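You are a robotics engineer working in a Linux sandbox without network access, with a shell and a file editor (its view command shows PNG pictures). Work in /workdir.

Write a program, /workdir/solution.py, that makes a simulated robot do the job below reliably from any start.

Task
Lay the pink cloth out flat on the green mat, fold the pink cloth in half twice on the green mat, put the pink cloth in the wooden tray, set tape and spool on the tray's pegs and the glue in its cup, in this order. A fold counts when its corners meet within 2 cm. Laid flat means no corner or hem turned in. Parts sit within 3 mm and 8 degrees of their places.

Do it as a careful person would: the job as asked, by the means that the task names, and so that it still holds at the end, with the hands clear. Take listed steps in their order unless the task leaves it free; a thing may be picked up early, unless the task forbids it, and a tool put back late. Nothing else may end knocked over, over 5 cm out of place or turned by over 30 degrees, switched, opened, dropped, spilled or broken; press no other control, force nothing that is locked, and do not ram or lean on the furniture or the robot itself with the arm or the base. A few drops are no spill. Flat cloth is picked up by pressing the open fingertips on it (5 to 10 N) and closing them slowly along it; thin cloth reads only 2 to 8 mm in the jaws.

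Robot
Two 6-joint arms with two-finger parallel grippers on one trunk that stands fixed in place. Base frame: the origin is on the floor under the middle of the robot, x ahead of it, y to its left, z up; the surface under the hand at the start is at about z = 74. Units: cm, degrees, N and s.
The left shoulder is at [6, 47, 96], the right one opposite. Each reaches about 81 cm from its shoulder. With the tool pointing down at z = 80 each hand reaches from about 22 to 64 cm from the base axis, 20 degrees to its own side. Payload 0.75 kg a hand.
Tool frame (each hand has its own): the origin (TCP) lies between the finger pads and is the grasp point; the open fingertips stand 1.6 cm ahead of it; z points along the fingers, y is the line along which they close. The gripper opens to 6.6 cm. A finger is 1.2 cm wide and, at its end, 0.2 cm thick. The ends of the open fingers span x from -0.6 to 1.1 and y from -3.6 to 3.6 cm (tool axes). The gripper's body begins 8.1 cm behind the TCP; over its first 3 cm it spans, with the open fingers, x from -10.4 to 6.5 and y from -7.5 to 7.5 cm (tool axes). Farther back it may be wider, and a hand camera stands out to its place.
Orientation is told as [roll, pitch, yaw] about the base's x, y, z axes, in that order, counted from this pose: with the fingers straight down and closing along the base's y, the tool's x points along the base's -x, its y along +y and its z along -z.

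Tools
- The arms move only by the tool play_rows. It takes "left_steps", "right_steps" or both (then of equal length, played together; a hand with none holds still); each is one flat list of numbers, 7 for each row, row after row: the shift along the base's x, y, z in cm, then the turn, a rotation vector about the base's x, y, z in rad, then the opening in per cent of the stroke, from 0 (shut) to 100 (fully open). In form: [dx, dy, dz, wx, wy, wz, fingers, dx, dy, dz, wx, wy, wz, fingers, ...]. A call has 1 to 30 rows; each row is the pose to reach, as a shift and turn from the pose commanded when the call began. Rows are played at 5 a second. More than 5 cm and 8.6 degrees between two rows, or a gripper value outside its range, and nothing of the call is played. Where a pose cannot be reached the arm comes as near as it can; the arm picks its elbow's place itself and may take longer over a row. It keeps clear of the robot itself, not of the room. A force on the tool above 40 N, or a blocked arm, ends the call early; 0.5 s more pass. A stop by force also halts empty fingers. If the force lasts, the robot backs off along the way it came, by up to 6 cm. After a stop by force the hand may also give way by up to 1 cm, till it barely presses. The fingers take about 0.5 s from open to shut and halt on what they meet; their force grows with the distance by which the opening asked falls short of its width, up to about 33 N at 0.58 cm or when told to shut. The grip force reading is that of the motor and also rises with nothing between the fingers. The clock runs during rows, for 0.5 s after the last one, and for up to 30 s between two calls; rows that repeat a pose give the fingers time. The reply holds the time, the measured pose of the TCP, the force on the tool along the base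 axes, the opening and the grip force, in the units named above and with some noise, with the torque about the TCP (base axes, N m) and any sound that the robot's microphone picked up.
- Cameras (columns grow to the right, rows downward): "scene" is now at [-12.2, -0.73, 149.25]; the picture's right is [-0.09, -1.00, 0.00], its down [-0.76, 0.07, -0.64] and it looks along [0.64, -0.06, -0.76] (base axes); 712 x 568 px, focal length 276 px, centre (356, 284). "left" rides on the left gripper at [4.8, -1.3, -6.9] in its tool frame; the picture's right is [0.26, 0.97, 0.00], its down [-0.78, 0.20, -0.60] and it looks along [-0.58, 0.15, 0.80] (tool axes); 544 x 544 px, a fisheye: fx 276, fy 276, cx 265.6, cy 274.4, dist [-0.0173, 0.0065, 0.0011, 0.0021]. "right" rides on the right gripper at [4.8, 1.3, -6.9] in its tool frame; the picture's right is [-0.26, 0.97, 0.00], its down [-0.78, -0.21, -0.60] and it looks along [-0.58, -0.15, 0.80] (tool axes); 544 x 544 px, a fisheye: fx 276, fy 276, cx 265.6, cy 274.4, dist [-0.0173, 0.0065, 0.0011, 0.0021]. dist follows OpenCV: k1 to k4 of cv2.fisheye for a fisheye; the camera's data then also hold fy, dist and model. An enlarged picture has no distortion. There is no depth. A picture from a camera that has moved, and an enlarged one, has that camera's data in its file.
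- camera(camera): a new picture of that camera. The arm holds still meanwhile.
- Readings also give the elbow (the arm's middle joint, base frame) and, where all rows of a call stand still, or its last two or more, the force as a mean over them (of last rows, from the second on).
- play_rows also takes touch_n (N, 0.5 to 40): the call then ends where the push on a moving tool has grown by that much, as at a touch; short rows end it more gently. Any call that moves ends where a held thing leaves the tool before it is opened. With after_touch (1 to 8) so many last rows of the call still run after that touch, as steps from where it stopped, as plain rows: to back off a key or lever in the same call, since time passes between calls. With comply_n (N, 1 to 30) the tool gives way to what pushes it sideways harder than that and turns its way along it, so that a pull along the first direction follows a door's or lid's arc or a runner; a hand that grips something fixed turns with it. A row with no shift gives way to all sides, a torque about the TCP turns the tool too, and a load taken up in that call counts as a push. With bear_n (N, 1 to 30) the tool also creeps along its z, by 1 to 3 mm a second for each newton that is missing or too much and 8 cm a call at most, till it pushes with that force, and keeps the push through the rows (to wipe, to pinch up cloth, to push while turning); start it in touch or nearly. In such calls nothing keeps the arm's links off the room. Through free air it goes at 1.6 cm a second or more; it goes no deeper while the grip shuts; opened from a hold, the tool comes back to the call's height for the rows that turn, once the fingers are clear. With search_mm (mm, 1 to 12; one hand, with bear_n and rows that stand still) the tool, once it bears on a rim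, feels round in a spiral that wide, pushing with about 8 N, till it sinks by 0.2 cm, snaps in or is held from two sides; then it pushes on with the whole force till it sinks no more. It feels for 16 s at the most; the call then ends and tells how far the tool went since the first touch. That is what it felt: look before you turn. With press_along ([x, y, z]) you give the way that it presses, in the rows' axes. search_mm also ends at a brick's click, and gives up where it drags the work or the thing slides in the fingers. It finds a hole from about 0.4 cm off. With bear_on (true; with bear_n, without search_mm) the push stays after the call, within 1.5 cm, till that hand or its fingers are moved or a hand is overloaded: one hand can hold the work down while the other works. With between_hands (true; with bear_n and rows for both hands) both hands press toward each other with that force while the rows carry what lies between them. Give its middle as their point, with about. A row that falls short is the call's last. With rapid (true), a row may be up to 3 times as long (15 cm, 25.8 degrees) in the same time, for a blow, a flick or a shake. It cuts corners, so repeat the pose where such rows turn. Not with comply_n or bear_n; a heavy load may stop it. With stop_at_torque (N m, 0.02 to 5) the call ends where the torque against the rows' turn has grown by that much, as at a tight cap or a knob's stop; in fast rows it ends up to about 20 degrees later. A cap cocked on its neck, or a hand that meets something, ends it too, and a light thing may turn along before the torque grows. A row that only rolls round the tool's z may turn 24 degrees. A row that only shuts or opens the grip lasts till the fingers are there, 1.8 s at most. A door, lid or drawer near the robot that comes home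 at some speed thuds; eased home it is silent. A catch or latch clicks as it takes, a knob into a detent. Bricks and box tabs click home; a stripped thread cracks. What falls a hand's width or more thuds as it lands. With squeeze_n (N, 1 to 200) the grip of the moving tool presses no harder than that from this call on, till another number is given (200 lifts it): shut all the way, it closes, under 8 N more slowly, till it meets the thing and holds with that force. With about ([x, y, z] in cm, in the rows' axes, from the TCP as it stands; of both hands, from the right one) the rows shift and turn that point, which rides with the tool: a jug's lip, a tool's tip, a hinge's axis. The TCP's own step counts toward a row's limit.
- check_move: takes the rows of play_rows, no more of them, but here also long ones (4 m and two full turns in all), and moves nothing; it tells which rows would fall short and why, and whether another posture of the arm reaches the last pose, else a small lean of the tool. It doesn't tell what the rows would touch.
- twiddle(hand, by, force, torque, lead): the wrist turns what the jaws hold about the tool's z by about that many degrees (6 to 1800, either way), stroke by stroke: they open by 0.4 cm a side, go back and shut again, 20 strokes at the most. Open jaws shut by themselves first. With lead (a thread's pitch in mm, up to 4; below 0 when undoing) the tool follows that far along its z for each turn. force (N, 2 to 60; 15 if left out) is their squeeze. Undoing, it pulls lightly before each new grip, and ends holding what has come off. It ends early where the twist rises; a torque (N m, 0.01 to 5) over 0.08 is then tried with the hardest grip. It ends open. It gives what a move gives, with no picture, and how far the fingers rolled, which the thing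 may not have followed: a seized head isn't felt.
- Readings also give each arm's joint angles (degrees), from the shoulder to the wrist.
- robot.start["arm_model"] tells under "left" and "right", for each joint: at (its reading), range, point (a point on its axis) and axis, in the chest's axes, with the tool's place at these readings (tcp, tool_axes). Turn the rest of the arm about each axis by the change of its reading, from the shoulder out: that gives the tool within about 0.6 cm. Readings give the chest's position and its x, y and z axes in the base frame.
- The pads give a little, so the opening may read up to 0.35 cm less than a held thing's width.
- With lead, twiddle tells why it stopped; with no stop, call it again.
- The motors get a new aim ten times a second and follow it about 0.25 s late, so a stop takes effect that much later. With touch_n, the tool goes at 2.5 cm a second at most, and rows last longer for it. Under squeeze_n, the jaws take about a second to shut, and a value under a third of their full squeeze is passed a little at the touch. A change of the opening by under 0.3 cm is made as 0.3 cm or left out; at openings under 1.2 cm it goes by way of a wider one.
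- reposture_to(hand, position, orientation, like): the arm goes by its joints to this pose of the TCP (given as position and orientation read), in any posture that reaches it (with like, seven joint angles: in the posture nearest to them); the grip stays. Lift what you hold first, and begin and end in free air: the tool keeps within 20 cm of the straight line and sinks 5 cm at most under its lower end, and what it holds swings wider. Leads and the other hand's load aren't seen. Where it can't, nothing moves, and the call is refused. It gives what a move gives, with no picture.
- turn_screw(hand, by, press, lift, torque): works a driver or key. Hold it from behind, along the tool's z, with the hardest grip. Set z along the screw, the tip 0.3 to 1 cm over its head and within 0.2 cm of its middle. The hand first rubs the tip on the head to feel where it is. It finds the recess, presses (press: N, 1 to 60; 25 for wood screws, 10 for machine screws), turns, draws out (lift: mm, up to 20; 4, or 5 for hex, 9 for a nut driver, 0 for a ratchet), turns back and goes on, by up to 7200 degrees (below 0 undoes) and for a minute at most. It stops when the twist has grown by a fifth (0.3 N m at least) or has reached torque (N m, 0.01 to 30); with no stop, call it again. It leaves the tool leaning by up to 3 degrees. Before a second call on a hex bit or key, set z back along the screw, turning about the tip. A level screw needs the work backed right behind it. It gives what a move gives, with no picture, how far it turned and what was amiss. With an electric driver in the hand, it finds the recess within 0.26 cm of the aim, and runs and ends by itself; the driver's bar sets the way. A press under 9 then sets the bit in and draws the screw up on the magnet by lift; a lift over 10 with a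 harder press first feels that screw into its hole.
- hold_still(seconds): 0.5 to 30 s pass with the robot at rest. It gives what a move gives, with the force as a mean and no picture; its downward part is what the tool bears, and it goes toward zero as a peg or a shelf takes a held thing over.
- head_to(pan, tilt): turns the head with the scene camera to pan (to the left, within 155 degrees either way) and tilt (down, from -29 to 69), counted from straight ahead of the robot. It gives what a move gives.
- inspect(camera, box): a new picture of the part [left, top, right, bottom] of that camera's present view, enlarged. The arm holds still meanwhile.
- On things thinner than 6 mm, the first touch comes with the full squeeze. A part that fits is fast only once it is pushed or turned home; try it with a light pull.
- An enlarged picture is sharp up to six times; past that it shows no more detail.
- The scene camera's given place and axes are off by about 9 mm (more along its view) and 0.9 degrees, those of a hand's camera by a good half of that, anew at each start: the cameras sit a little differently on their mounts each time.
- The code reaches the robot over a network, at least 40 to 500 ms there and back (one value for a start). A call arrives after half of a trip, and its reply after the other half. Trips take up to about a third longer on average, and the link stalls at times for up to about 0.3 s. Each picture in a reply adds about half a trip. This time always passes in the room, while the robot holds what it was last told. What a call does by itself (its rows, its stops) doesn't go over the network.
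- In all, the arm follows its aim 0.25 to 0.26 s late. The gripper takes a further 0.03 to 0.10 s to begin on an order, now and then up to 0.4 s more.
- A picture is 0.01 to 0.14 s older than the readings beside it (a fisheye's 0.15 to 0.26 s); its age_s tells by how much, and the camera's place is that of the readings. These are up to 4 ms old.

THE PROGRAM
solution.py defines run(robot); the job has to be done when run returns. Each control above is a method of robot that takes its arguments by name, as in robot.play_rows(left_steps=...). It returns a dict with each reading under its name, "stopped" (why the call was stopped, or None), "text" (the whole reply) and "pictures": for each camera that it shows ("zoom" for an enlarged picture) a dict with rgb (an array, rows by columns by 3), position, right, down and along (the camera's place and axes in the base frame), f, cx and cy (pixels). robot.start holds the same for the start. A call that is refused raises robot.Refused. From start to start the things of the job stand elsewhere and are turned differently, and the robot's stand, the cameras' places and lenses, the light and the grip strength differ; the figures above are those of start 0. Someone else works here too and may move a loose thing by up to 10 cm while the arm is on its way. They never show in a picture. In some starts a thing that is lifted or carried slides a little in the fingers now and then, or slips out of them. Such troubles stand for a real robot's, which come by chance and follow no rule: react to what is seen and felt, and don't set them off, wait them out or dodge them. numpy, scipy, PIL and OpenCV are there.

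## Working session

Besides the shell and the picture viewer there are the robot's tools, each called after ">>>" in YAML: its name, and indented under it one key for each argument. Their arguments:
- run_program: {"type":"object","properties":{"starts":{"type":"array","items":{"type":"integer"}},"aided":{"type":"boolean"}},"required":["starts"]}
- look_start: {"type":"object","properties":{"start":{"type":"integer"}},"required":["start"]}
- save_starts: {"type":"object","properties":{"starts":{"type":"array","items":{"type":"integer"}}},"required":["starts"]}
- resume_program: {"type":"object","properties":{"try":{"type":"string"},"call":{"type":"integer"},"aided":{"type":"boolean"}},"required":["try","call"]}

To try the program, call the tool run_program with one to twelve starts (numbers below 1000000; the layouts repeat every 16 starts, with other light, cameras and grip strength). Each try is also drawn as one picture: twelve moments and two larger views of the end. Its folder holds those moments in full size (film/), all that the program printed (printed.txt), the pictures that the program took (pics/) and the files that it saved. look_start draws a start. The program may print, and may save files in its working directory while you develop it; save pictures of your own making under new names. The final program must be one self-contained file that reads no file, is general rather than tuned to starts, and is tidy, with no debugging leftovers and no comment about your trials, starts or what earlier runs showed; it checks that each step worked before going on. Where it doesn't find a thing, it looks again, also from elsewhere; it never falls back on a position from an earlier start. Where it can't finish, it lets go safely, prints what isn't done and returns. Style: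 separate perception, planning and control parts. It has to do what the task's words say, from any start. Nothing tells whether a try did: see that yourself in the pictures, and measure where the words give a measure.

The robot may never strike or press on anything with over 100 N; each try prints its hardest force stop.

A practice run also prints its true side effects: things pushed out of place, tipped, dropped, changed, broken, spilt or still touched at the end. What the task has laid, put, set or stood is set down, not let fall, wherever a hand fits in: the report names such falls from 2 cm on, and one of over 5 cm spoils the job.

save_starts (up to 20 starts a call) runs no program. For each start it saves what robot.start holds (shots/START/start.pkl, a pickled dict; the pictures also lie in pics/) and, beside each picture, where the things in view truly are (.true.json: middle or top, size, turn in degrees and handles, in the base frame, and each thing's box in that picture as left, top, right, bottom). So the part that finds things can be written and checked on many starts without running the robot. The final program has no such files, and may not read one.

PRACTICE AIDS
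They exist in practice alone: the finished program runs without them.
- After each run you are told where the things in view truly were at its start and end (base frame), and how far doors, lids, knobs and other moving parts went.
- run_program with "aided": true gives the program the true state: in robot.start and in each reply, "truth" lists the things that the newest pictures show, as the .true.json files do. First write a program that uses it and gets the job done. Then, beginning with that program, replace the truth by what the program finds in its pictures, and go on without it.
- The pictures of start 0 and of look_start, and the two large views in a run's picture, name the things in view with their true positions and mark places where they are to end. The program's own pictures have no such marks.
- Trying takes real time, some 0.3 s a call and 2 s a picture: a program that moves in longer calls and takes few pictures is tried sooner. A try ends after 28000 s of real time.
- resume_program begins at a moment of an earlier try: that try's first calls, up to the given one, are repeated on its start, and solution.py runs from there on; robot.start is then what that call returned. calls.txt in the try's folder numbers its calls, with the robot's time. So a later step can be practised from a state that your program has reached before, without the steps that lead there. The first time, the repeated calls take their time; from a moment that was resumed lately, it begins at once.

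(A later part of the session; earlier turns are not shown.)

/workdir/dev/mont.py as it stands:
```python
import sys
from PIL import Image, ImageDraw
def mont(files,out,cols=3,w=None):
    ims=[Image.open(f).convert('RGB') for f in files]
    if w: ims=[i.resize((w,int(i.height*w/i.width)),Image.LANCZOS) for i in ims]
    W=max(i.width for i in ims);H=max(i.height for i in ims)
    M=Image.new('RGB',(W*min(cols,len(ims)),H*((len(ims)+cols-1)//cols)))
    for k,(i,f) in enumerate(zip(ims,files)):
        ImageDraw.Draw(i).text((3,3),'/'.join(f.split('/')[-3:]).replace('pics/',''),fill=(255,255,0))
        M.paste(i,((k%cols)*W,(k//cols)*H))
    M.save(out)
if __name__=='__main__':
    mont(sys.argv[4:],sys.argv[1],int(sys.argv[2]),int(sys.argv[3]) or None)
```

```bash
cd /workdir; diff dev/src_141/70_spread.py src/70_spread.py; diff dev/src_141/75_fold.py src/75_fold.py; diff dev/src_141/50_plan.py src/50_plan.py
```

```text
44,45c44,45
<         self.slip_under(grips)
<         return all(rig.holds(side) for side in sides)
---
>         strokes = self.slip_under(grips)
>         return all(self.shut_at_corner(grip, strokes[grip.side]) for grip in grips)
47,48c47,49
<     def slip_under(self, grips):
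<         """Hands that have just raised arches lean over, slide a finger under them, go on to the corners, and shut.
---
>     def see_bite(self, grip):
>         rig, side = self.rig, grip.side
>         return find_bite(rig.hand_view(side), rig.lower_tip(side), rig.pose(side)[1], grip.nook)
50,55c51,57
<         They go to their corners in turn, since together they would drag the cloth along.
<         """
<         rig, depth, strokes = self.rig, BITE + 0.3, {}
<         for grip in grips:
<             edge = grip.nook.point((rig.tips(grip.side)[:2] - grip.nook.xy) @ grip.nook.along, 0.3)
<             strokes[grip.side] = Stroke(grip.blade, edge, grip.nook.inward, rig.level_at(edge))
---
>     def slip_under(self, grips):
>         """Hands that have just raised arches lean over and slide a finger under them; returns their strokes."""
>         rig, strokes = self.rig, {}
>         for side, nook, blade in ((grip.side, grip.nook, grip.blade) for grip in grips):
>             edge = nook.point((rig.tips(side)[:2] - nook.xy) @ nook.along, 0.3)
>             floor = max(rig.level_at(edge), rig.level_at(edge + BITE * nook.inward))
>             strokes[side] = Stroke(blade, edge, nook.inward, floor)
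58,69c60,71
<         self.slide_in(strokes, BLADE_WIDTH)
<         rig.follow({side: [stroke.place(depth - 0.6, 0.5, BLADE_WIDTH)] for side, stroke in strokes.items()}, speed=0.8)
<         for grip in grips:
<             corner, floor = grip.nook.point(grip.tail, depth), strokes[grip.side].floor - MAT_Z
<             rig.go(grip.side, grip.blade.place(corner, floor + 0.6, BLADE_WIDTH), speed=0.8, settle=1)
<             rig.go(grip.side, *[grip.blade.place(corner, floor + 0.8, width) for width in (2.0, 1.0)], opening=2.0, speed=0.8)
<             rig.shut(grip.side)
< 
<     def slide_in(self, strokes, width):
<         """The lower fingers come down before the edge and cross it along the floor; if one catches, a little higher."""
<         def paths(*steps):
<             return {side: [stroke.place(depth, height, width) for depth, height in steps] for side, stroke in strokes.items()}
---
>         self.glide(strokes, ((-3.5, 2.5), (-2.0, 0.7)), speed=2.0, settle=2)
>         if grips[0].exact or AIM_LOOSE:
>             strokes = {side: stroke._replace(edge=find_mouth(rig.hand_view(side), at(stroke.edge, stroke.floor), stroke.inward))
>                        for side, stroke in strokes.items()}
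>         self.slide_in(strokes)
>         return strokes
> 
>     def glide(self, strokes, steps, **options):
>         """Takes the lower fingers through steps of depth and height; the height is counted from that of skimming."""
>         paths = {side: [stroke.place(depth, stroke.skim() + height, BLADE_WIDTH) for depth, height in steps]
>                  for side, stroke in strokes.items()}
>         return self.rig.follow(paths, opening=BLADE_WIDTH, **options)
70a73,74
>     def slide_in(self, strokes):
>         """The lower fingers cross the edge along the floor; one that catches goes on a little higher."""
72,75c76,102
<         rig.follow(paths((-3.5, 2.5), (-2.0, 0.8)), opening=width, speed=2.0, settle=2)
<         if rig.follow(paths((-1.4, SKIM), (0.7, SKIM)), speed=0.5, touch_n=22.0, may_stop=True):
<             rig.follow({side: [rig.place(side).moved(0.6 * UP), *path] for side, path in paths((0.7, SKIM + 0.3)).items()},
<                        speed=0.5)
---
>         stopped = self.glide(strokes, ((-1.8, 0.5), (-1.2, 0.0), (0.6, 0.0)), speed=0.5, touch_n=22.0, may_stop=True)
>         if stopped:
>             caught = [side for side in strokes if side in stopped] or list(strokes)
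>             rig.follow({side: [rig.place(side).moved(0.8 * UP)] for side in caught}, speed=0.5)
>             strokes = {side: stroke._replace(floor=stroke.floor + 0.3 * (side in caught)) for side, stroke in strokes.items()}
>             self.glide(strokes, ((0.6, 0.0),), speed=0.5, may_stop=True)
>         self.glide(strokes, ((BITE - 0.3, 0.25),), speed=0.8, settle=1)
> 
>     def shut_at_corner(self, grip, stroke):
>         """Slides a finger along under the edge till the tail is short enough, and shuts the hand there.
> 
>         That pushes the arch ahead of it, which may lengthen the tail; so a grip that has to be exact looks twice.
>         """
>         rig, side, nook, floor = self.rig, grip.side, grip.nook, stroke.floor - MAT_Z
>         xy = stroke.point(BITE - 0.3) + 0.3 * nook.inward
>         sweep = (xy - nook.xy) @ nook.along - grip.tail
>         if grip.exact:
>             sweep = np.clip(self.see_bite(grip).tail - TAIL, sweep - 1.2, sweep + 1.0)
>         xy = xy - sweep * nook.along
>         rig.go(side, grip.blade.place(xy, floor + 0.6, BLADE_WIDTH), speed=0.8, settle=1)
>         sweep = self.see_bite(grip).tail - TAIL - 0.2 if grip.exact else 0.0
>         if sweep > 0.5:
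>             xy = xy - min(sweep, 2.5) * nook.along
>             rig.go(side, grip.blade.place(xy, floor + 0.6, BLADE_WIDTH), speed=0.8, settle=1)
>         rig.go(side, *[grip.blade.place(xy, floor + 0.8, width) for width in (2.0, 1.0)], opening=2.0, speed=0.8)
>         rig.shut(side)
>         return rig.holds(side)
143,144c170,171
<     def hang(self, middle, height):
<         """Lifts the cloth clear of the table and turns the bar square to the mat."""
---
>     def hang(self, middle, height, most):
>         """Lifts the cloth clear of the table, turns the bar square to the mat, and draws the cloth taut."""
150a178,181
>         self.stretch(middle, height, most)
> 
>     def stretch(self, middle, height, most):
>         """Draws the hands apart until the cloth between them is taut, or this long.
152,153c183,184
<     def stretch(self, most):
<         """Draws the hands apart until the cloth between them is taut, or this long."""
---
>         A first short move takes up the joints' friction, which would pass for the cloth's pull.
>         """
155,164c186,192
<         for side in 3 * SIDES:
<             before = self.span
<             if before > most - 2.0:
<                 self.span = max(before, min(before + 1.0, most))
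<                 return
<             rig.fingers([side], *[0.0] * 10, bear_n=2.0, press_along=[0, SIGN[side], 0])
<             self.span = norm(rig.tips("left") - rig.tips("right"))
<             if self.span - before < 1.2:
<                 self.span -= 0.5
<                 return
---
>         for span, options in ((self.span + 1.2, {}), (most, {"touch_n": 5.0})):
>             if self.span < most - 0.3:
>                 self.span = min(span, most)
>                 paths = {side: [place] for side, place in self.places(middle, height).items()}
>                 if rig.follow(paths, speed=0.45, may_stop=True, **options):
>                     self.span = norm(rig.tips("left") - rig.tips("right")) - 0.7
>                     return
178,180c206,207
<     def set_down(self, goal, approach):
<         """Lays the held end down going forward; the approach gives how far short of the goal it is, its height and drape."""
<         steps = approach + ((2.5, 5.5, 148.0), (0.5, 3.0, 160.0))
---
>     def advance(self, goal, *steps, **options):
>         """Goes forward and down; each step tells how far short of the goal the held end is, its height and its drape."""
182,183c209,213
<                     speed=1.7, settle=1)
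<         self.follow(self.places(goal, 1.8, 160.0), speed=1.0, settle=1)
---
>                     settle=1, **options)
> 
>     def set_down(self, goal, *steps):
>         self.advance(goal, *steps, (0.5, 3.0, 160.0), speed=1.7)
>         self.advance(goal, (0.0, 1.8, 160.0), speed=1.0)
190c220
<                (9.5, 13.5, 110.0), (5.5, 8.8, 130.0))
---
>                (9.5, 13.5, 110.0), (5.5, 8.8, 130.0), (2.5, 5.5, 148.0))
199c229
<         self.heaps = 0           # times that it was taken as a heap
---
>         self.misses = 0          # failed tries in a row at taking an end
204c234
<         for _ in range(40):
---
>         for _ in range(60):
208a239,240
>                 if self.rig.haste() > 1.0:
>                     break
226c258
<         grips = is_open and end_grips({side: self.rig.room(side) for side in SIDES}, sheet.outline)
---
>         grips = is_open and end_grips({side: self.rig.room(side) for side in SIDES}, sheet.outline, self.misses)
228,229c260
<             self.near_misses += sheet.flaw_as_open() < 2.5
<             self.lays += 1
---
>             self.lays, self.misses = self.lays + 1, self.misses + 1
230a262
>             self.near_misses, self.misses = self.near_misses + (sheet.flaw_as_open() < 2.5), 0
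232c264
<             self.lays, self.clean = 0, []
---
>             self.lays, self.misses, self.clean = 0, 0, []
237,241c269,275
<     def take_one_of(self, sides, outline, find, first=0):
<         """One of these hands takes one of the grips that find offers, the cheapest first; returns that hand."""
<         for tries in range(first, first + 3):
<             grips = sorted((grip for side in sides for grip in find(self.rig.room(side), outline)), key=lambda grip: grip.cost)
<             if not grips:
---
>     def take_one_of(self, sides, outline, find):
>         """One of these hands takes the cheapest grip that find offers and that is new; returns that hand."""
>         tried = []
>         for _ in range(4):
>             grip = cheapest(grip.costing(12.0 * sum(map(grip.resembles, tried)))
>                             for side in sides for grip in find(self.rig.room(side), outline))
>             if grip is None:
243c277
<             grip = grips[tries % len(grips)]
---
>             tried.append(grip)
268,269c302,303
<         side = self.take_one_of(SIDES, outline, lambda room, o: heap_grips(room, o, self.preferred), self.heaps // 2)
<         self.heaps, self.preferred = self.heaps + 1, np.zeros(2)
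---
>         side = self.take_one_of(SIDES, outline, lambda room, o: heap_grips(room, o, self.preferred))
>         self.preferred = np.zeros(2)
286c320
<     def lay_roughly(self, y, most):
---
>     def lay_roughly(self, most):
289,292c323,325
<         pair.hang(np.array([32.0, y]), CLOTH + 1.0)
<         pair.stretch(most)
<         pair.follow(pair.places(np.array([25.0, y]), CLOTH), settle=4)
<         pair.follow(*[pair.places(np.array([x, y]), z) for x, z in ((33.0, 30.0), (44.0, 22.0), (57.0, 8.0), (64.0, 2.0))],
---
>         pair.hang(np.array([32.0, 0.0]), CLOTH + 1.0, most)
>         pair.follow(pair.places(np.array([25.0, 0.0]), CLOTH), settle=4)
>         pair.follow(*[pair.places(np.array([x, 0.0]), z) for x, z in ((33.0, 30.0), (44.0, 22.0), (57.0, 8.0), (64.0, 2.0))],
302c335
<             self.lay_roughly(0.0, CLOTH + 3.0)
---
>             self.lay_roughly(CLOTH + 3.0)
316,323c349,356
<             self.lay_roughly(0.0, CLOTH - 2 * BITE)
<         else:
<             pair, ahead = LeaningPair(self.rig, grips[0].nook.along), toward(self.rig.mat.yaw)
<             end = self.goal + (CLOTH / 2 - TAIL) * ahead
<             pair.hang(end - 31.0 * ahead, CLOTH + 1.5)
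<             pair.stretch(CLOTH - 2 * BITE)
<             pair.follow(pair.places(end - 37.5 * ahead, CLOTH + 1.0), speed=2.0, settle=4)
<             pair.set_down(end, self.DESCENT)
---
>             self.lay_roughly(CLOTH - 2.5)
>             self.release(*SIDES)
>             return
>         pair, ahead = LeaningPair(self.rig, grips[0].nook.along), toward(self.rig.mat.yaw)
>         end = self.goal + (CLOTH / 2 - TAIL) * ahead
>         pair.hang(end - 31.0 * ahead, CLOTH + 1.5, CLOTH - 2.5)
>         pair.follow(pair.places(end - 37.5 * ahead, CLOTH + 1.0), speed=2.0, settle=4)
>         pair.set_down(end, *self.DESCENT)
7,10d6
<     def __init__(self, rig, patience):
<         super().__init__(rig)
<         self.patience = patience
< 
14c10,11
<         if (sheet.flaw_as_folded(folds) if folds else sheet.flaw_as_open() / 1.7) > self.patience:
---
>         borne = np.interp(self.rig.haste(), (0.4, 0.85, 0.9), (1.0, 1.25, 2.0))
>         if (sheet.flaw_as_folded(folds) if folds else sheet.flaw_as_open() / 1.7) > borne:
99c96
<         pair.span = min(sheet.sides[1], CLOTH) - overhangs[0][1] - overhangs[1][1] - 0.2
---
>         pair.span = min(sheet.sides[1], CLOTH) - 1.22 * (overhangs[0][1] + overhangs[1][1]) - 0.1
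101,105c98,102
<         def far_end(sheet):
<             """The bar's middle and heading with the held corners on the far ones."""
<             across = unit(sheet.corners[0] - sheet.corners[3])
<             left, right = (sheet.corners[k] - tail * toward(bearing(across) - 90.0) - SIGN[side] * 0.87 * bite * across
<                            for side, k, (tail, bite) in zip(SIDES, (0, 3), overhangs))
---
>         def far_end(corners):
>             """The bar's middle and heading with the held corners on these far ones."""
>             across = unit(corners[0] - corners[1])
>             left, right = (corner - tail * toward(bearing(across) - 90.0) - SIGN[side] * 1.15 * bite * across
>                            for side, corner, (tail, bite) in zip(SIDES, corners, overhangs))
109c106
<         goal, heading = far_end(sheet)
---
>         goal, heading = far_end(sheet.corners[[0, 3]])
113,114c110,116
<         goal, pair.heading = far_end(Sheet(self.look(), rig.mat))
<         pair.set_down(goal, ((13.0, 13.0, 100.0), (7.0, 9.5, 125.0)))
---
>         corners = Sheet(self.look(), rig.mat).corners[[0, 3]]
>         goal, pair.heading = far_end(corners)
>         pair.advance(goal, (13.0, 13.0, 100.0), (7.0, 9.5, 125.0), (2.5, 5.5, 148.0), speed=1.7)
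>         corners = [find_corner(rig.hand_view(side), corner, toward(pair.heading), toward(pair.heading + SIGN[side] * 90.0))
>                    for side, corner in zip(SIDES, corners)]
>         goal, pair.heading = far_end(corners)
>         pair.set_down(goal)
124,125c126,127
<     WAY_IN = ((-3.0, 12.0, HIGH, 95.0), (-4.0, -2.0, HIGH, 92.0), (-2.0, -5.5, HIGH, 100.0), (4.0, -6.4, 3.6, 125.0),
<               (6.8, -6.5, 1.8, 135.0))
---
>     WAY_IN = ((-3.0, 12.0, HIGH, 95.0), (-4.0, -2.0, HIGH, 92.0), (-2.5, -5.5, HIGH, 100.0), (3.2, -6.4, 3.6, 125.0),
>               (5.9, -6.5, 1.8, 135.0))
152c154
<         return bool(outline) and outline.is_packet() and np.abs(tray.to_local(outline.points)).max() < TRAY_HALF - 0.3
---
>         return bool(outline) and outline.is_packet() and np.abs(tray.to_local(outline.points)).max() < TRAY_HALF + 0.8
11a12
> AIM_LOOSE = True
16d16
< SKIM = 0.35                      # how high over the floor a sliding finger is told to be
83,86c83,88
<     def slant(self):
<         """Pushing straight out from its shoulder the arm would dig the finger in, so the way goes more across."""
<         off = wrap(bearing(self.inward) - self.blade.arm.azimuth(self.edge))
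<         return math.copysign(np.clip(85.0 - abs(off), 0.0, 38.0), off)
---
>     def crossing_angle(self):
>         return wrap(bearing(self.inward) - self.blade.arm.azimuth(self.edge))
> 
>     def skim(self):
>         """How high the finger is told to be. Pushing straight out from its shoulder, the arm would dig it in."""
>         return np.interp(abs(self.crossing_angle()), (40.0, 52.0), (0.35, 0.17))
89c91,93
<         return self.edge + depth * toward(bearing(self.inward) + self.slant()) / math.cos(math.radians(self.slant()))
---
>         """The way slants so as to run across the arm."""
>         slant = math.copysign(np.clip(85.0 - abs(self.crossing_angle()), 0.0, 38.0), self.crossing_angle())
>         return self.edge + depth * toward(bearing(self.inward) + slant) / math.cos(math.radians(slant))
106a111
>     exact: bool = False          # whether the hand camera is to guide it to the corner
110a116,119
>     def resembles(self, other):
>         return (self.side == other.side and bool(self.blade) == bool(other.blade)
>                 and norm(self.stand.p - other.stand.p) < 3.5 and self.nook.inward @ other.nook.inward > 0.7)
> 
136a146
>     own, exact = -SIGN[arch.side], tail == TAIL
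138d147
<     own = -SIGN[arch.side]
146c155
<             return arch._replace(blade=blade, tail=tail).costing(abs(swing) / 30.0 + (LEAN - abs(roll)) / 20.0)
---
>             return arch._replace(blade=blade, tail=tail, exact=exact).costing(abs(swing) / 30.0 + (LEAN - abs(roll)) / 20.0)
204c213
<     return grips
---
>     return grips or tip_grips(room, outline, held, LOOSE_TAIL)
216,217c225,235
< def end_grips(rooms, outline):
<     """The best pair of grips on the side hems at one end of the cloth, or None; the near end is preferred."""
---
> def arms_clear(rooms, grips):
>     """Whether each of two hands keeps clear of the other one and of its forearm."""
>     return all(norm((other.stand.p - u * own.stand.p - (1.0 - u) * rooms[own.side].arm.shoulder)[:2]) > 10.5 + 10.0 * u
>                for own, other in (grips, grips[::-1]) for u in np.linspace(0.5, 1.0, 6))
> 
> 
> def end_grips(rooms, outline, misses):
>     """A pair of grips on the side hems at one end of the cloth, or None; best is the near end, taken by its faces.
> 
>     After a miss the spot changes, and after two the kind of grip or the end.
>     """
224c242
<             berth = max(ARCH_BERTH, 1.4 * corner.cut + 3.3)
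---
>             berth = max(ARCH_BERTH, 1.4 * corner.cut + 3.3) + 1.4 * (misses % 2)
229,231c247,249
<                     for extra, grips in ((0.0, bites), (6.0, pinches))
<                     if all(grips) and norm(grips[0].stand.p - grips[1].stand.p) > 20.5]
<     return min(options, key=lambda option: option[0])[1] if options else None
---
>                     for extra, grips in ((0.0, bites), (6.0, pinches)) if all(grips) and arms_clear(rooms, grips)]
>     options.sort(key=lambda option: option[0])
>     return options[misses // 2][1] if misses // 2 < len(options) else None
```

```bash
cd /workdir; for s in 0 2 4 5 7 10 12 15; do echo "== $s"; awk '/STAGE turn_strip/{p=1} /STAGE find_diagonal|STAGE lay_from_end|STAGE take_packet/{p=0} p' runs/145_start$s/log.txt | cut -c1-230; done
```

```text
== 0
[164 357s] STAGE turn_strip [1.37, 1.37]
[171 380s]   look d033_scene.jpg cover 0.49 [[65.5, 4.2, 74.3], [65.1, 2.6, 76.2], [31.9, 5.6, 74.7], [31.2, 5.4, 74.9]] 0.49
[171 380s]   folded? 1 flaw 0.41 rough 0.02 cover 0.492 sides [34.57 17.3  35.09 17.11] diag [39.29 38.4 ] dents [0.26 0.13 0.14 0.26] cham [0.74 0.48 0.36 0.23] ext 19.2 mid [46.49 -3.21] TRUE gap 2.5 far-near L [-0.7 -0.2  0.2] 
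[178 400s]      mouth d034_mouth.jpg aside 0.4 depth 0.4
[179 400s]      mouth d035_mouth.jpg aside 0.2 depth 0.1
[181 405s]      slid [('l', -40, array([-0.15,  0.15,  0.27])), ('r', 37, array([-0.09, -0.17,  0.36]))]
[181 405s]      vary {'AIM_LOOSE': True}
[182 405s]      bite left d036_bite.jpg cover 2.0 tail 7.0 true tail 6.0 out 2.4 z 0.6 tipz 0.28 want 2.00
[184 408s]      bite left d037_bite.jpg cover 1.9 tail 4.6 true tail 4.6 out 1.1 z 0.6 tipz 0.79 want 2.00
[188 413s]      bite right d038_bite.jpg cover 0.1 tail 5.2 true tail 7.5 out -13.3 z 2.4 tipz 0.43 want 2.00
[190 415s]      bite right d039_bite.jpg cover 0.1 tail 2.7 true tail 4.4 out -12.9 z 2.4 tipz 0.51 want 2.00
[193 420s]   take [('left', 'B-45/-2', array([37.25,  3.78]), -93, 33, 0.4), ('right', 'B+45/-2', array([35.9, -9.3]), 88, 33, 0.4)] -> False [0.15, 0.0]
[193 420s] folding: a corner is not in the hand
[197 428s]   look d040_scene.jpg cover 0.47 [[63.4, 4.1, 74.3], [63.0, 2.4, 76.0], [28.7, 4.8, 74.9], [28.5, 4.8, 74.9]] 0.48
[197 428s]   folded? 1 flaw 1.77 rough 0.06 cover 0.468 sides [36.29 16.1  31.91 17.57] diag [36.7  39.16] dents [0.14 0.35 0.38 0.22] cham [0.89 1.42 0.59 0.23] ext 20.6 mid [44.46 -3.14] TRUE gap 2.4 far-near L [-0.2  0.   0. ] 
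[197 428s] starting over with the cloth: the cloth does not lie true after 1 folds
[199 430s]   look d041_scene.jpg cover 0.47 [[63.4, 4.1, 74.3], [63.0, 2.4, 76.0], [28.7, 4.8, 74.9], [28.5, 4.8, 74.9]] 0.48
== 2
[144 282s] STAGE turn_strip [1.39, 1.4]
[151 304s]   look d029_scene.jpg cover 0.48 [[65.7, 2.1, 74.4], [65.5, 2.2, 74.3], [31.1, 5.8, 74.3], [31.6, 5.5, 74.4]] 0.48
[151 304s]   folded? 1 flaw 0.69 rough 0.02 cover 0.476 sides [35.79 16.38 34.1  17.2 ] diag [38.78 38.73] dents [0.12 0.36 0.97 0.22] cham [0.74 0.85 0.38 0.28] ext 19.3 mid [47.08 -3.59] TRUE gap 0.6 far-near L [-0.5  0.3 -0.1] 
[158 324s]      mouth d030_mouth.jpg aside -1.1 depth 0.7
[159 324s]      mouth d031_mouth.jpg aside -0.0 depth -0.3
[161 329s]      slid [('l', -42, array([ 0.34, -0.21,  0.66])), ('r', 34, array([ 0.23, -0.01,  0.51]))]
[161 329s]      vary {'AIM_LOOSE': True}
[162 329s]      bite left d032_bite.jpg cover 0.1 tail 4.9 true tail 4.1 out 1.7 z 0.8 tipz 0.66 want 2.00
[164 331s]      bite left d033_bite.jpg cover 1.7 tail 1.8 true tail 1.5 out 1.4 z 1.3 tipz 0.43 want 2.00
[167 334s]      bite right d034_bite.jpg cover 0.1 tail 0.5 true tail 7.1 out -12.1 z 2.3 tipz 0.54 want 2.00
[169 336s]      bite right d035_bite.jpg cover 0.1 tail 3.4 true tail 3.2 out -12.1 z 2.2 tipz 0.55 want 2.00
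[172 345s]   take [('left', 'B-45/-5', array([37.47,  3.72]), -96, 33, 0.4), ('right', 'B+36/-7', array([36.91, -8.71]), 83, 33, 1.0)] -> True [0.21, 0.22]
[173 345s]   overhangs [array([2.52, 2.03]), array([3.03, 1.28])]
[174 345s]   HELD shut d036_shut.jpg corner-tips [-1.1  2.1  1.1] [-1.2  1.7  0.9] tips [31.9  2.7  1.2] [31.4 -7.6  1. ] far [64.6  2.9  0.1] [63.6  3.3  0.1] [0.21, 0.22]
[176 347s]   look d037_scene.jpg cover 0.39 [[63.7, 2.5, 74.4], [64.7, 2.1, 74.4], [33.2, 2.2, 81.5], [33.1, 1.8, 81.3]] 0.44
[176 347s]   layers depth -3.35
[176 347s] STAGE turn_over [0.21, 0.22]
[178 352s]   look d038_scene.jpg cover 0.20 [[55.3, 2.1, 74.4], [56.6, 1.4, 74.6], [31.7, 7.3, 91.4], [31.8, 7.0, 91.1]] 0.37
[180 356s]    corner d039_corner.jpg moved [0.97 0.72] err [ 0.23 -0.51]
[181 356s]    corner d040_corner.jpg moved [ 0. -0.] err [ -3.81 -10.3 ]
[183 360s]    goal [52.13 -4.24] -26.68 12.24
[184 360s]   HELD down  corner-tips [0.7 1.2 1.8] [0.7 1.  1.1] tips [54.8  1.1  2.7] [49.3 -9.6  1.8] far [57.2  1.8  0.2] [56.1  2.6  0.1] [0.21, 0.24]
[191 372s]   look d042_scene.jpg cover 0.25 [[56.1, 1.8, 74.4], [57.3, 1.0, 74.3], [57.8, 2.3, 74.4], [57.9, 0.4, 74.4]] 0.26
[191 372s]   folded? 2 flaw 1.48 rough 0.08 cover 0.250 sides [17.49 18.22 15.66 18.58] diag [24.79 24.71] dents [0.24 0.18 0.23 0.25] cham [0.98 0.32 0.4  0.37] ext 17.9 mid [46.84 -2.74] TRUE gap 2.3 far-near L [-0.1  1.9  0. ] 
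[191 372s] starting over with the cloth: the cloth does not lie true after 2 folds
[194 376s]   look d043_scene.jpg cover 0.25 [[56.1, 1.8, 74.4], [57.3, 1.0, 74.3], [57.8, 2.3, 74.4], [57.9, 0.4, 74.4]] 0.26
[323 640s] STAGE turn_strip [1.39, 1.39]
[330 661s]   look d074_scene.jpg cover 0.50 [[65.1, 3.8, 74.3], [30.3, 6.0, 74.9], [31.2, 6.1, 74.6], [64.8, 3.5, 74.4]] 0.51
[330 661s]   folded? 1 flaw 0.52 rough 0.02 cover 0.499 sides [34.97 17.5  35.62 17.32] diag [39.37 39.33] dents [0.13 0.11 0.18 0.13] cham [0.55 0.65 0.34 0.19] ext 20.3 mid [46.79 -2.99] TRUE gap 1.0 far-near L [-0.9 -0.1  0.3] 
[337 681s]      mouth d075_mouth.jpg aside -0.6 depth 0.6
[338 681s]      mouth d076_mouth.jpg aside 1.2 depth 0.3
[340 686s]      slid [('l', -40, array([-0.19, -0.18,  0.6 ])), ('r', 36, array([-0.1 , -0.12,  0.48]))]
[340 686s]      vary {'AIM_LOOSE': False}
[341 686s]      bite left d077_bite.jpg cover 0.1 tail 6.4 true tail 4.9 out 3.1 z 0.5 tipz 0.60 want 2.00
[343 688s]      bite left d078_bite.jpg cover 2.1 tail 3.4 true tail 3.0 out 1.3 z 1.6 tipz 0.43 want 2.00
[347 692s]      bite right d079_bite.jpg cover 0.1 tail 5.8 true tail 7.2 out -12.3 z 1.0 tipz 0.72 want 2.00
[349 695s]      bite right d080_bite.jpg cover 0.1 tail 3.7 true tail 3.3 out -12.4 z 1.0 tipz 0.70 want 2.00
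[352 699s]   take [('left', 'B-45/-3', array([37.17,  4.19]), -93, 33, 0.7), ('right', 'B+36/-2', array([36.13, -9.11]), 87, 33, 0.7)] -> False [0.21, 0.0]
[352 699s] folding: a corner is not in the hand
[356 706s]   look d081_scene.jpg cover 0.46 [[62.1, 3.8, 74.3], [27.4, 4.1, 74.9], [28.3, 5.0, 74.9], [61.8, 3.5, 74.4]] 0.47
[356 706s]   folded? 1 flaw 2.11 rough 0.08 cover 0.455 sides [34.15 13.3  34.44 18.35] diag [37.47 37.89] dents [0.21 0.41 0.09 0.16] cham [ 0.85  0.36 -0.19  0.44] ext 22.5 mid [44.17 -2.79] TRUE gap 1.3 far-near L [-0.9 -0.9  0
[356 706s] starting over with the cloth: the cloth does not lie true after 1 folds
[358 709s]   look d082_scene.jpg cover 0.46 [[62.1, 3.8, 74.3], [27.4, 4.1, 74.9], [28.3, 5.0, 74.9], [61.8, 3.5, 74.4]] 0.47
== 4
[310 630s] STAGE turn_strip [1.37, 1.37]
[317 650s]   look d060_scene.jpg cover 0.50 [[32.0, 7.3, 74.3], [66.1, 1.2, 75.1], [65.9, 2.5, 74.3], [31.7, 7.1, 74.3]] 0.50
[317 650s]   folded? 1 flaw 0.49 rough 0.01 cover 0.495 sides [35.25 17.46 35.28 16.89] diag [39.74 38.7 ] dents [0.18 0.06 0.32 0.39] cham [0.83 0.31 0.38 0.89] ext 22.9 mid [46.68 -3.8 ] TRUE gap 1.5 far-near L [-0.3 -0.2  0. ] 
[324 668s]      mouth d061_mouth.jpg aside 2.0 depth 0.1
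[325 668s]      mouth d062_mouth.jpg aside -0.1 depth 0.4
[327 674s]      slid [('l', -47, array([0.15, 0.44, 0.23])), ('r', 32, array([-0.07, -0.01,  0.46]))]
[327 674s]      vary {'AIM_LOOSE': False}
[328 674s]      bite left d063_bite.jpg cover 0.1 tail 8.5 true tail 7.4 out 2.2 z 0.0 tipz 0.23 want 2.00
[330 677s]      bite left d064_bite.jpg cover 0.7 tail 3.0 true tail 2.8 out 1.3 z 0.1 tipz 0.61 want 2.00
[334 680s]      bite right d065_bite.jpg cover 0.7 tail 6.4 true tail 6.7 out -12.2 z 1.7 tipz 0.45 want 2.00
[336 682s]      bite right d066_bite.jpg cover 1.2 tail 3.4 true tail 2.4 out -12.2 z 1.6 tipz 0.68 want 2.00
[339 686s]   take [('left', 'B-45/-7', array([37.72,  3.98]), -98, 33, 0.3), ('right', 'B+36/-6', array([35.49, -9.05]), 83, 33, 0.7)] -> True [0.14, 0.18]
[340 686s]   overhangs [array([2.88, 1.56]), array([2.26, 0.84])]
[341 686s]   HELD shut d067_shut.jpg corner-tips [-2.1  1.9 -1.2] [-2.2  1.   0.4] tips [31.1  3.8  1.2] [28.6 -6.9  1. ] far [63.7  1.9  0. ] [63.1  1.3  0.8] [0.14, 0.18]
[343 687s]   look d068_scene.jpg cover 0.43 [[32.0, 3.1, 80.9], [64.0, 1.3, 75.1], [64.6, 1.9, 74.3], [30.4, 6.8, 74.3]] 0.48
[343 687s]   layers depth -0.13
[344 690s] folding: a layer is not in the hand
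[348 697s]   look d069_scene.jpg cover 0.47 [[30.3, 6.6, 74.4], [64.0, 1.3, 75.1], [64.6, 1.9, 74.3], [30.5, 7.0, 74.3]] 0.48
[348 697s]   folded? 1 flaw 0.80 rough 0.03 cover 0.470 sides [34.2  15.66 35.03 17.38] diag [38.78 37.91] dents [0.33 0.72 0.45 0.23] cham [ 0.77 -0.15  0.45  1.23] ext 20.4 mid [45.19 -3.73] TRUE gap 1.2 far-near L [ 0.2  0.4 -0
[355 715s]      mouth d070_mouth.jpg aside -0.8 depth -0.3
[356 715s]      mouth d071_mouth.jpg aside -0.9 depth 0.3
[358 720s]      slid [('l', -42, array([-0.26,  0.06,  0.25])), ('r', 26, array([-0.01, -0.13,  0.56]))]
[358 720s]      vary {'AIM_LOOSE': True}
[359 720s]      bite left d072_bite.jpg cover 0.3 tail 4.7 true tail 4.6 out 0.7 z 0.0 tipz 0.25 want 2.00
[361 721s]      bite left d073_bite.jpg cover 0.4 tail 3.0 true tail 2.8 out 1.1 z 0.3 tipz 0.66 want 2.00
[365 725s]      bite right d074_bite.jpg cover 0.1 tail 5.4 true tail 6.6 out -11.2 z 1.7 tipz 0.59 want 2.00
[367 727s]      bite right d075_bite.jpg cover 0.1 tail 3.7 true tail 3.5 out -10.8 z 1.8 tipz 0.42 want 2.00
[370 730s]   take [('left', 'B-45/-7', array([35.19,  3.76]), -97, 33, 0.4), ('right', 'B+36/-10', array([32.53, -7.78]), 80, 33, 0.6)] -> True [0.22, 0.18]
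[371 730s]   overhangs [array([2.37, 1.05]), array([1.99, 0.5 ])]
[372 730s]   HELD shut d076_shut.jpg corner-tips [-2.   1.3  0.4] [-2.3  1.2  0.6] tips [29.5  3.8  1.2] [27.3 -5.6  1.1] far [62.2  2.   0. ] [61.5  1.5  0.8] [0.22, 0.18]
[374 732s]   look d077_scene.jpg cover 0.40 [[30.1, 3.4, 80.9], [62.4, 1.5, 75.0], [63.1, 2.0, 74.3], [30.5, 3.5, 80.8]] 0.43
[374 732s]   layers depth -2.05
[375 734s] folding: a layer is not in the hand
[377 737s]      TIGHT 0.1 [array([26.65, -9.65, 77.38]), array([ 26.35, -11.63,  81.38])]
[379 742s]   look d078_scene.jpg cover 0.46 [[28.5, 6.7, 74.3], [62.4, 1.5, 75.0], [63.1, 2.0, 74.3], [28.8, 7.1, 74.3]] 0.48
[379 742s]   folded? 1 flaw 1.14 rough 0.04 cover 0.464 sides [33.96 15.05 34.77 17.5 ] diag [38.15 37.85] dents [0.28 0.55 0.54 0.26] cham [0.8  0.32 0.45 1.42] ext 18.8 mid [43.85 -3.14] TRUE gap 1.1 far-near L [0.3 0.4 0. ] R [
[379 742s] starting over with the cloth: the cloth does not lie true after 1 folds
[381 743s]   look d079_scene.jpg cover 0.46 [[28.5, 6.7, 74.3], [62.4, 1.5, 75.0], [63.1, 2.0, 74.3], [28.8, 7.1, 74.3]] 0.48
== 5
[392 816s] STAGE turn_strip [1.44, 1.38]
[399 838s]   look d083_scene.jpg cover 0.48 [[31.0, 5.9, 74.3], [31.3, 5.1, 74.4], [63.3, 3.7, 74.3], [65.0, 2.7, 74.3]] 0.50
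[399 838s]   folded? 1 flaw 0.71 rough 0.05 cover 0.485 sides [34.24 17.21 34.4  17.41] diag [38.66 38.22] dents [0.31 0.51 0.23 0.18] cham [1.27 0.55 0.41 0.41] ext 21.0 mid [46.5  -3.24] TRUE gap 2.0 far-near L [-0.3  0.8 -0.1] 
[406 858s]      mouth d084_mouth.jpg aside 0.3 depth 0.2
[407 858s]      mouth d085_mouth.jpg aside -0.4 depth -0.0
[409 863s]      slid [('l', -42, array([-0.04,  0.06,  0.35])), ('r', 36, array([-0.04,  0.  ,  0.5 ]))]
[409 863s]      vary {'AIM_LOOSE': True}
[410 863s]      bite left d086_bite.jpg cover 0.1 tail 6.9 true tail 5.4 out 1.9 z 0.1 tipz 0.35 want 2.00
[412 866s]      bite left d087_bite.jpg cover 0.3 tail 4.0 true tail 3.5 out 0.7 z 0.2 tipz 0.70 want 2.00
[416 870s]      bite right d088_bite.jpg cover 1.4 tail 7.7 true tail 8.1 out -12.3 z 1.5 tipz 0.56 want 2.00
[418 873s]      bite right d089_bite.jpg cover 1.2 tail 3.3 true tail 2.2 out -12.3 z 1.4 tipz 0.63 want 2.00
[421 878s]   take [('left', 'B-45/-3', array([37.52,  4.  ]), -94, 33, 0.7), ('right', 'B+36/-4', array([36.23, -9.07]), 86, 33, 0.9)] -> True [0.16, 0.35]
[422 878s]   overhangs [array([2.9 , 1.74]), array([1.43, 2.03])]
[423 878s]   HELD shut d090_shut.jpg corner-tips [-1.9  1.9 -1.1] [-1.5  0.8  0. ] tips [29.9  3.6  1.3] [28.7 -7.4  1. ] far [62.2  3.7  0. ] [60.5  4.8  0. ] [0.16, 0.35]
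[425 880s]   look d091_scene.jpg cover 0.44 [[28.4, 5.0, 74.5], [31.2, 2.1, 80.5], [61.1, 4.2, 74.3], [62.8, 3.1, 74.3]] 0.48
[425 880s]   layers depth 0.32
[426 883s] folding: a layer is not in the hand
[430 891s]   look d092_scene.jpg cover 0.48 [[28.5, 5.2, 74.4], [27.7, 3.9, 74.3], [61.1, 4.2, 74.3], [62.8, 3.1, 74.3]] 0.50
[430 891s]   folded? 1 flaw 0.76 rough 0.04 cover 0.480 sides [34.86 16.13 34.3  17.61] diag [38.57 38.36] dents [0.25 0.14 0.25 0.25] cham [ 1.36  0.56 -0.31  0.31] ext 19.1 mid [44.35 -3.37] TRUE gap 2.0 far-near L [0.8 1.3 0.1]
[437 912s]      mouth d093_mouth.jpg aside -0.1 depth 0.3
[438 912s]      mouth d094_mouth.jpg aside -0.1 depth 0.1
[439 915s]    STOP stopped in row 9 (left hand): the force on the tool changed by as much as was asked; the commanded pose now lies on the row's line, as far along as the tool got
[442 920s]      slid [('l', -34, array([-0.06,  0.12,  0.75])), ('r', 33, array([0.05, 0.03, 0.55]))]
[442 920s]      vary {'AIM_LOOSE': True}
[443 920s]      bite left d095_bite.jpg cover 0.1 tail 0.5 true tail 3.8 out 1.8 z 0.0 tipz 0.75 want 2.00
[445 922s]      bite left d096_bite.jpg cover 0.1 tail 4.7 true tail 3.9 out 1.3 z 0.0 tipz 0.47 want 2.00
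[449 926s]      bite right d097_bite.jpg cover 1.8 tail 5.7 true tail 7.3 out -10.4 z 0.6 tipz 0.66 want 2.00
[451 928s]      bite right d098_bite.jpg cover 1.3 tail 3.4 true tail 4.1 out -11.0 z 0.5 tipz 0.23 want 2.00
[454 938s]   take [('left', 'B-45/0', array([33.07,  3.19]), -91, 33, 0.6), ('right', 'B+36/-3', array([32.76, -9.06]), 87, 33, 1.5)] -> True [0.16, 0.22]
[455 938s]   overhangs [array([3.4 , 1.06]), array([1.37, 0.91])]
[456 938s]   HELD shut d099_shut.jpg corner-tips [-3.1  0.7 -0.8] [-2.9  0.2 -0.7] tips [27.8  2.2  1.1] [26.8 -7.7  1. ] far [58.7  5.7  0. ] [56.9  6.5  0. ] [0.16, 0.22]
[458 940s]   look d100_scene.jpg cover 0.41 [[25.4, 2.3, 74.6], [28.5, 1.2, 79.0], [57.5, 5.9, 74.3], [59.3, 5.1, 74.3]] 0.47
[458 940s]   layers depth 0.57
[459 942s] folding: a layer is not in the hand
[463 955s]   look d101_scene.jpg cover 0.46 [[25.2, 2.5, 74.4], [25.6, 2.6, 74.5], [57.5, 5.9, 74.3], [59.3, 5.1, 74.3]] 0.48
[463 955s]   folded? 1 flaw 1.26 rough 0.05 cover 0.465 sides [33.97 14.83 33.86 17.91] diag [37.52 37.73] dents [0.14 0.67 0.34 0.15] cham [1.42 0.21 0.36 0.5 ] ext 18.7 mid [42.23 -3.28] TRUE gap 2.0 far-near L [-0.4 -0.1 -0.1] 
[463 955s] starting over with the cloth: the cloth does not lie true after 1 folds
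[465 957s]   look d102_scene.jpg cover 0.46 [[25.2, 2.5, 74.4], [25.6, 2.6, 74.5], [57.5, 5.9, 74.3], [59.3, 5.1, 74.3]] 0.48
[465 957s] gave up cloth SystemError('time')
[465 957s] real time 2175
== 7
[232 483s] STAGE turn_strip [1.43, 1.35]
[239 504s]   look d050_scene.jpg cover 0.49 [[64.7, 2.3, 74.5], [30.6, 5.0, 75.2], [30.1, 4.3, 75.0], [64.8, 1.9, 75.1]] 0.51
[239 504s]   folded? 1 flaw 0.49 rough 0.01 cover 0.493 sides [34.5  17.24 35.59 16.99] diag [39.42 38.57] dents [0.09 0.22 0.09 0.13] cham [0.32 0.45 0.43 0.06] ext 20.5 mid [46.37 -3.2 ] TRUE gap 0.9 far-near L [0.5 0.7 0.2] R [
[246 524s]      mouth d051_mouth.jpg aside -1.1 depth 0.2
[247 524s]      mouth d052_mouth.jpg aside 0.2 depth 0.1
[249 529s]      slid [('l', -40, array([0.  , 0.05, 0.54])), ('r', 36, array([0.1 , 0.01, 0.61]))]
[249 529s]      vary {'AIM_LOOSE': False}
[250 529s]      bite left d053_bite.jpg cover 1.6 tail 7.2 true tail 5.0 out 2.6 z 0.3 tipz 0.55 want 2.00
[252 531s]      bite left d054_bite.jpg cover 0.6 tail 4.8 true tail 4.7 out 0.5 z 0.7 tipz 0.32 want 2.00
[256 536s]      bite right d055_bite.jpg cover 0.1 tail 2.1 true tail 9.3 out -11.9 z 1.5 tipz 0.83 want 2.00
[258 537s]      bite right d056_bite.jpg cover 0.1 tail 0.5 true tail 6.1 out -12.3 z 1.5 tipz 0.22 want 2.00
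[260 540s]   take [('left', 'B-45/-3', array([37.23,  3.84]), -93, 33, 0.4), ('right', 'B+36/-3', array([35.49, -9.12]), 87, 33, 0.7)] -> True [0.13, 0.26]
[261 540s]   overhangs [array([2.89, 1.22]), array([4.5 , 3.07])]
[262 540s]   HELD shut d057_shut.jpg corner-tips [-2.1  1.5 -0.1] [-2.6  0.9  0.1] tips [28.1  3.1  1.3] [31.1 -7.7  1.1] far [60.6  4.5  0.3] [60.3  4.3  0.7] [0.13, 0.26]
[264 542s]   look d058_scene.jpg cover 0.41 [[60.9, 2.6, 74.6], [26.3, 2.7, 75.5], [27.8, 0.3, 80.9], [60.6, 2.4, 75.0]] 0.46
[264 542s]   layers depth 0.07
[265 544s] folding: a layer is not in the hand
[269 552s]   look d059_scene.jpg cover 0.45 [[60.8, 2.6, 74.6], [26.2, 3.1, 75.1], [25.3, 2.4, 74.9], [60.5, 2.4, 75.0]] 0.47
[269 552s]   folded? 1 flaw 2.13 rough 0.04 cover 0.455 sides [34.91 13.26 33.97 18.04] diag [37.18 38.3 ] dents [0.32 0.41 0.16 0.09] cham [0.58 0.49 0.68 0.36] ext 23.5 mid [42.54 -3.04] TRUE gap 1.2 far-near L [0.9 0.7 0.2] R [
[269 552s] starting over with the cloth: the cloth does not lie true after 1 folds
[271 554s]   look d060_scene.jpg cover 0.45 [[60.8, 2.6, 74.6], [26.2, 3.1, 75.1], [25.3, 2.4, 74.9], [60.5, 2.4, 75.0]] 0.47
== 10
[156 301s] STAGE turn_strip [1.34, 1.38]
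[163 322s]   look d035_scene.jpg cover 0.49 [[67.4, -0.1, 74.3], [33.3, 6.3, 75.3], [32.7, 6.0, 75.2], [67.2, -0.8, 74.4]] 0.51
[163 322s]   folded? 1 flaw 0.61 rough 0.00 cover 0.495 sides [35.09 17.28 35.71 17.07] diag [39.47 39.22] dents [0.19 0.12 0.11 0.28] cham [0.49 0.72 0.34 0.15] ext 19.8 mid [47.34 -4.17] TRUE gap 0.7 far-near L [0.6 0.3 0.1] R [
[170 341s]      mouth d036_mouth.jpg aside -0.8 depth 0.4
[171 341s]      mouth d037_mouth.jpg aside -2.0 depth 0.4
[173 347s]      slid [('l', -50, array([-0.29, -0.04,  0.22])), ('r', 30, array([-0.01, -0.13,  0.52]))]
[173 347s]      vary {'AIM_LOOSE': True}
[174 347s]      bite left d038_bite.jpg cover 1.9 tail 6.6 true tail 4.9 out 2.9 z 0.7 tipz 0.22 want 2.00
[176 350s]      bite left d039_bite.jpg cover 2.8 tail 2.9 true tail 2.0 out 0.8 z 0.0 tipz 0.68 want 2.00
[180 354s]      bite right d040_bite.jpg cover 1.1 tail 1.7 true tail 8.8 out -10.8 z 1.0 tipz 0.57 want 2.00
[182 356s]      bite right d041_bite.jpg cover 2.2 tail 4.6 true tail 3.5 out -10.7 z 1.0 tipz 0.49 want 2.00
[185 360s]   take [('left', 'B-45/-11', array([38.84,  4.22]), -102, 33, 0.3), ('right', 'B+36/-11', array([35.82, -8.54]), 79, 33, 1.2)] -> True [0.22, 0.21]
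[186 360s]   overhangs [array([2.33, 2.5 ]), array([2.19, 1.84])]
[187 360s]   HELD shut d042_shut.jpg corner-tips [-1.4  0.2 -0.4] [-1.5  2.3  2.2] tips [31.6  4.3  1.3] [29.5 -5.8  1.1] far [64.9  0.9  0. ] [64.4  0.7  0.1] [0.22, 0.21]
[189 363s]   look d043_scene.jpg cover 0.40 [[65.9, -0.4, 74.3], [33.1, 1.3, 80.1], [33.0, 3.5, 82.6], [65.4, -0.6, 74.4]] 0.46
[189 363s]   layers depth -4.66
[189 363s] STAGE turn_over [0.22, 0.22]
[190 368s]      TIGHT 0.3 [array([30.42, -7.68, 83.7 ]), array([30.47, -7.79, 89.2 ])]
[191 368s]   look d044_scene.jpg cover 0.22 [[58.7, 1.3, 74.3], [32.6, 1.4, 90.1], [33.2, 3.3, 92.3], [58.2, 1.1, 74.4]] 0.37
[193 372s]    corner d045_corner.jpg moved [0.37 0.72] err [ 0.21 -0.26]
[194 372s]    corner d046_corner.jpg moved [0.36 0.65] err [  1.31 -13.17]
[196 376s]    goal [54.61 -5.88] -9.50 11.89
[197 376s]   HELD down  corner-tips [ 1.  -0.5  0.6] [0.9 2.3 1.9] tips [55.3 -0.1  2.3] [ 53.6 -11.6   1.7] far [57.3  2.8  0. ] [56.9  2.6  0.1] [0.22, 0.21]
[204 393s]   look d048_scene.jpg cover 0.24 [[58.3, 1.5, 74.3], [58.3, -0.3, 76.5], [59.4, 0.8, 74.3], [57.9, 1.3, 74.4]] 0.26
[204 393s]   folded? 2 flaw 0.51 rough 0.03 cover 0.238 sides [16.69 17.48 16.7  17.29] diag [23.64 24.55] dents [0.11 0.18 0.1  0.24] cham [0.38 0.28 0.07 0.21] ext 13.5 mid [48.94 -5.09] TRUE gap 2.8 far-near L [-1.1 -1.1  2.2] 
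[205 393s] SURVEY Frame(origin=array([ 55.07, -45.43]), yaw=np.float64(-0.02009513394152391)) [('tape', array([-9.69,  0.1 ]), ([28.9, -38.6, 74.8], 0)), ('spool', array([-8.81,  0.38]), ([29.8, -46.6, 76.0], 0)), ('glue', array([
[206 393s]   look d049_scene.jpg cover 0.24 [[58.3, 1.5, 74.3], [58.3, -0.3, 76.5], [59.4, 0.8, 74.3], [57.9, 1.3, 74.4]] 0.26
[207 393s]   look d050_scene.jpg None [[58.3, 1.5, 74.3], [58.3, -0.3, 76.5], [59.4, 0.8, 74.3], [57.9, 1.3, 74.4]] 0.26
[207 393s] STOWED False gap 2.8 [[-0.2, -1.1, 1.6], [0.9, -0.0, -0.6], [-0.6, 0.5, -0.5], [-0.2, 0.7, -0.6]]
== 12
[166 337s] STAGE turn_strip [1.36, 1.43]
[173 358s]   look d034_scene.jpg cover 0.51 [[65.2, 1.9, 74.4], [65.2, 3.0, 74.3], [30.5, 7.1, 74.4], [31.4, 6.6, 74.4]] 0.51
[173 358s]   folded? 1 flaw 1.00 rough 0.02 cover 0.506 sides [34.95 17.41 36.1  17.4 ] diag [39.37 39.75] dents [0.19 0.12 0.02 0.19] cham [0.63 0.44 0.31 0.07] ext 20.8 mid [47.05 -3.63] TRUE gap 1.1 far-near L [-0.9  0.5  0. ] 
[180 376s]      mouth d035_mouth.jpg aside 0.0 depth 0.2
[181 376s]      mouth d036_mouth.jpg aside -0.1 depth 0.1
[183 382s]      slid [('l', -46, array([-0.37, -0.08,  0.24])), ('r', 32, array([ 0.1 , -0.02,  0.56]))]
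[183 382s]      vary {'AIM_LOOSE': True}
[184 382s]      bite left d037_bite.jpg cover 0.6 tail 5.8 true tail 4.5 out 1.7 z 0.2 tipz 0.25 want 2.00
[186 384s]      bite left d038_bite.jpg cover 0.1 tail 1.3 true tail 4.0 out 1.5 z 0.9 tipz 0.69 want 2.00
[188 387s]   take [('left', 'B-45/-7', array([37.94,  4.3 ]), -98, 33, 0.5), ('right', 'B+36/-7', array([35.81, -8.8 ]), 82, 33, 1.3)] -> False [0.0, 4.22]
[188 387s] folding: a corner is not in the hand
[192 394s]   look d039_scene.jpg cover 0.47 [[62.5, 3.3, 74.3], [62.4, 4.0, 74.3], [30.2, 7.0, 75.3], [28.4, 4.6, 74.9]] 0.47
[192 394s]   folded? 1 flaw 1.22 rough 0.02 cover 0.469 sides [33.95 14.91 34.29 17.98] diag [37.5  38.19] dents [0.26 0.21 0.4  0.18] cham [0.78 0.6  0.28 0.3 ] ext 21.0 mid [45.36 -3.63] TRUE gap 3.0 far-near L [1.8 2.4 0.4] R [
[192 394s] starting over with the cloth: the cloth does not lie true after 1 folds
[194 396s]   look d040_scene.jpg cover 0.47 [[62.5, 3.3, 74.3], [62.4, 4.0, 74.3], [30.2, 7.0, 75.3], [28.4, 4.6, 74.9]] 0.47
== 15
[207 456s] STAGE turn_strip [1.37, 1.37]
[214 478s]   look d043_scene.jpg cover 0.49 [[65.1, 2.0, 74.7], [31.1, 5.8, 75.1], [31.0, 5.3, 75.8], [65.2, 1.4, 74.7]] 0.51
[214 478s]   folded? 1 flaw 0.52 rough 0.01 cover 0.494 sides [34.44 17.62 35.55 16.97] diag [39.18 38.88] dents [0.26 0.2  0.2  0.15] cham [0.1  0.52 0.45 0.07] ext 21.2 mid [46.77 -3.93] TRUE gap 0.9 far-near L [ 0.1  0.5 -0.7] 
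[221 498s]      mouth d044_mouth.jpg aside 0.2 depth 0.3
[222 498s]      mouth d045_mouth.jpg aside -0.0 depth 0.3
[224 505s]      slid [('l', -44, array([-0.3 , -0.09,  0.26])), ('r', 35, array([0.04, 0.04, 0.58]))]
[224 505s]      vary {'AIM_LOOSE': False}
[225 505s]      bite left d046_bite.jpg cover 0.6 tail 7.2 true tail 5.9 out 2.9 z 0.2 tipz 0.26 want 2.00
[227 508s]      bite left d047_bite.jpg cover 0.6 tail 5.8 true tail 5.4 out 0.9 z 0.6 tipz 0.85 want 2.00
[231 513s]      bite right d048_bite.jpg cover 0.1 tail 7.3 true tail 10.1 out -11.7 z 1.6 tipz 0.86 want 2.00
[233 516s]      bite right d049_bite.jpg cover 0.1 tail 3.5 true tail 4.5 out -12.0 z 1.6 tipz 0.28 want 2.00
[236 520s]   take [('left', 'B-45/-5', array([37.75,  3.58]), -96, 33, 0.5), ('right', 'B+36/-4', array([35.83, -9.65]), 85, 33, 0.7)] -> False [0.22, 0.0]
[236 520s] folding: a corner is not in the hand
[240 529s]   look d050_scene.jpg cover 0.45 [[60.7, 3.7, 74.7], [26.4, 3.6, 75.4], [26.0, 3.1, 75.7], [60.6, 3.2, 74.7]] 0.47
[240 529s]   folded? 1 flaw 1.86 rough 0.05 cover 0.451 sides [34.75 13.76 33.43 18.1 ] diag [35.96 39.08] dents [0.13 0.44 0.31 0.13] cham [0.36 1.18 0.31 0.62] ext 17.8 mid [43.21 -3.33] TRUE gap 0.7 far-near L [ 0.4  0.5 -0.3] 
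[240 529s] starting over with the cloth: the cloth does not lie true after 1 folds
[242 531s]   look d051_scene.jpg cover 0.45 [[60.7, 3.7, 74.7], [26.4, 3.6, 75.4], [26.0, 3.1, 75.7], [60.6, 3.2, 74.7]] 0.47
```

```bash
cd /workdir/runs; python3 ../dev/mont.py /tmp/m.png 6 300 145_start0/d03[4-9]* 145_start2/d03[0-5]* 145_start2/d07[5-9]* 145_start2/d080* 145_start4/d06[1-6]* 145_start5/d08[4-9]*; python3 ../dev/mont.py /tmp/m2.png 6 300 145_start7/d05[1-6]* 145_start10/d03[6-9]* 145_start10/d04[01]* 145_start15/d04[4-9]* 145_start12/d03[5-9]*
```

```text
(no output)
```

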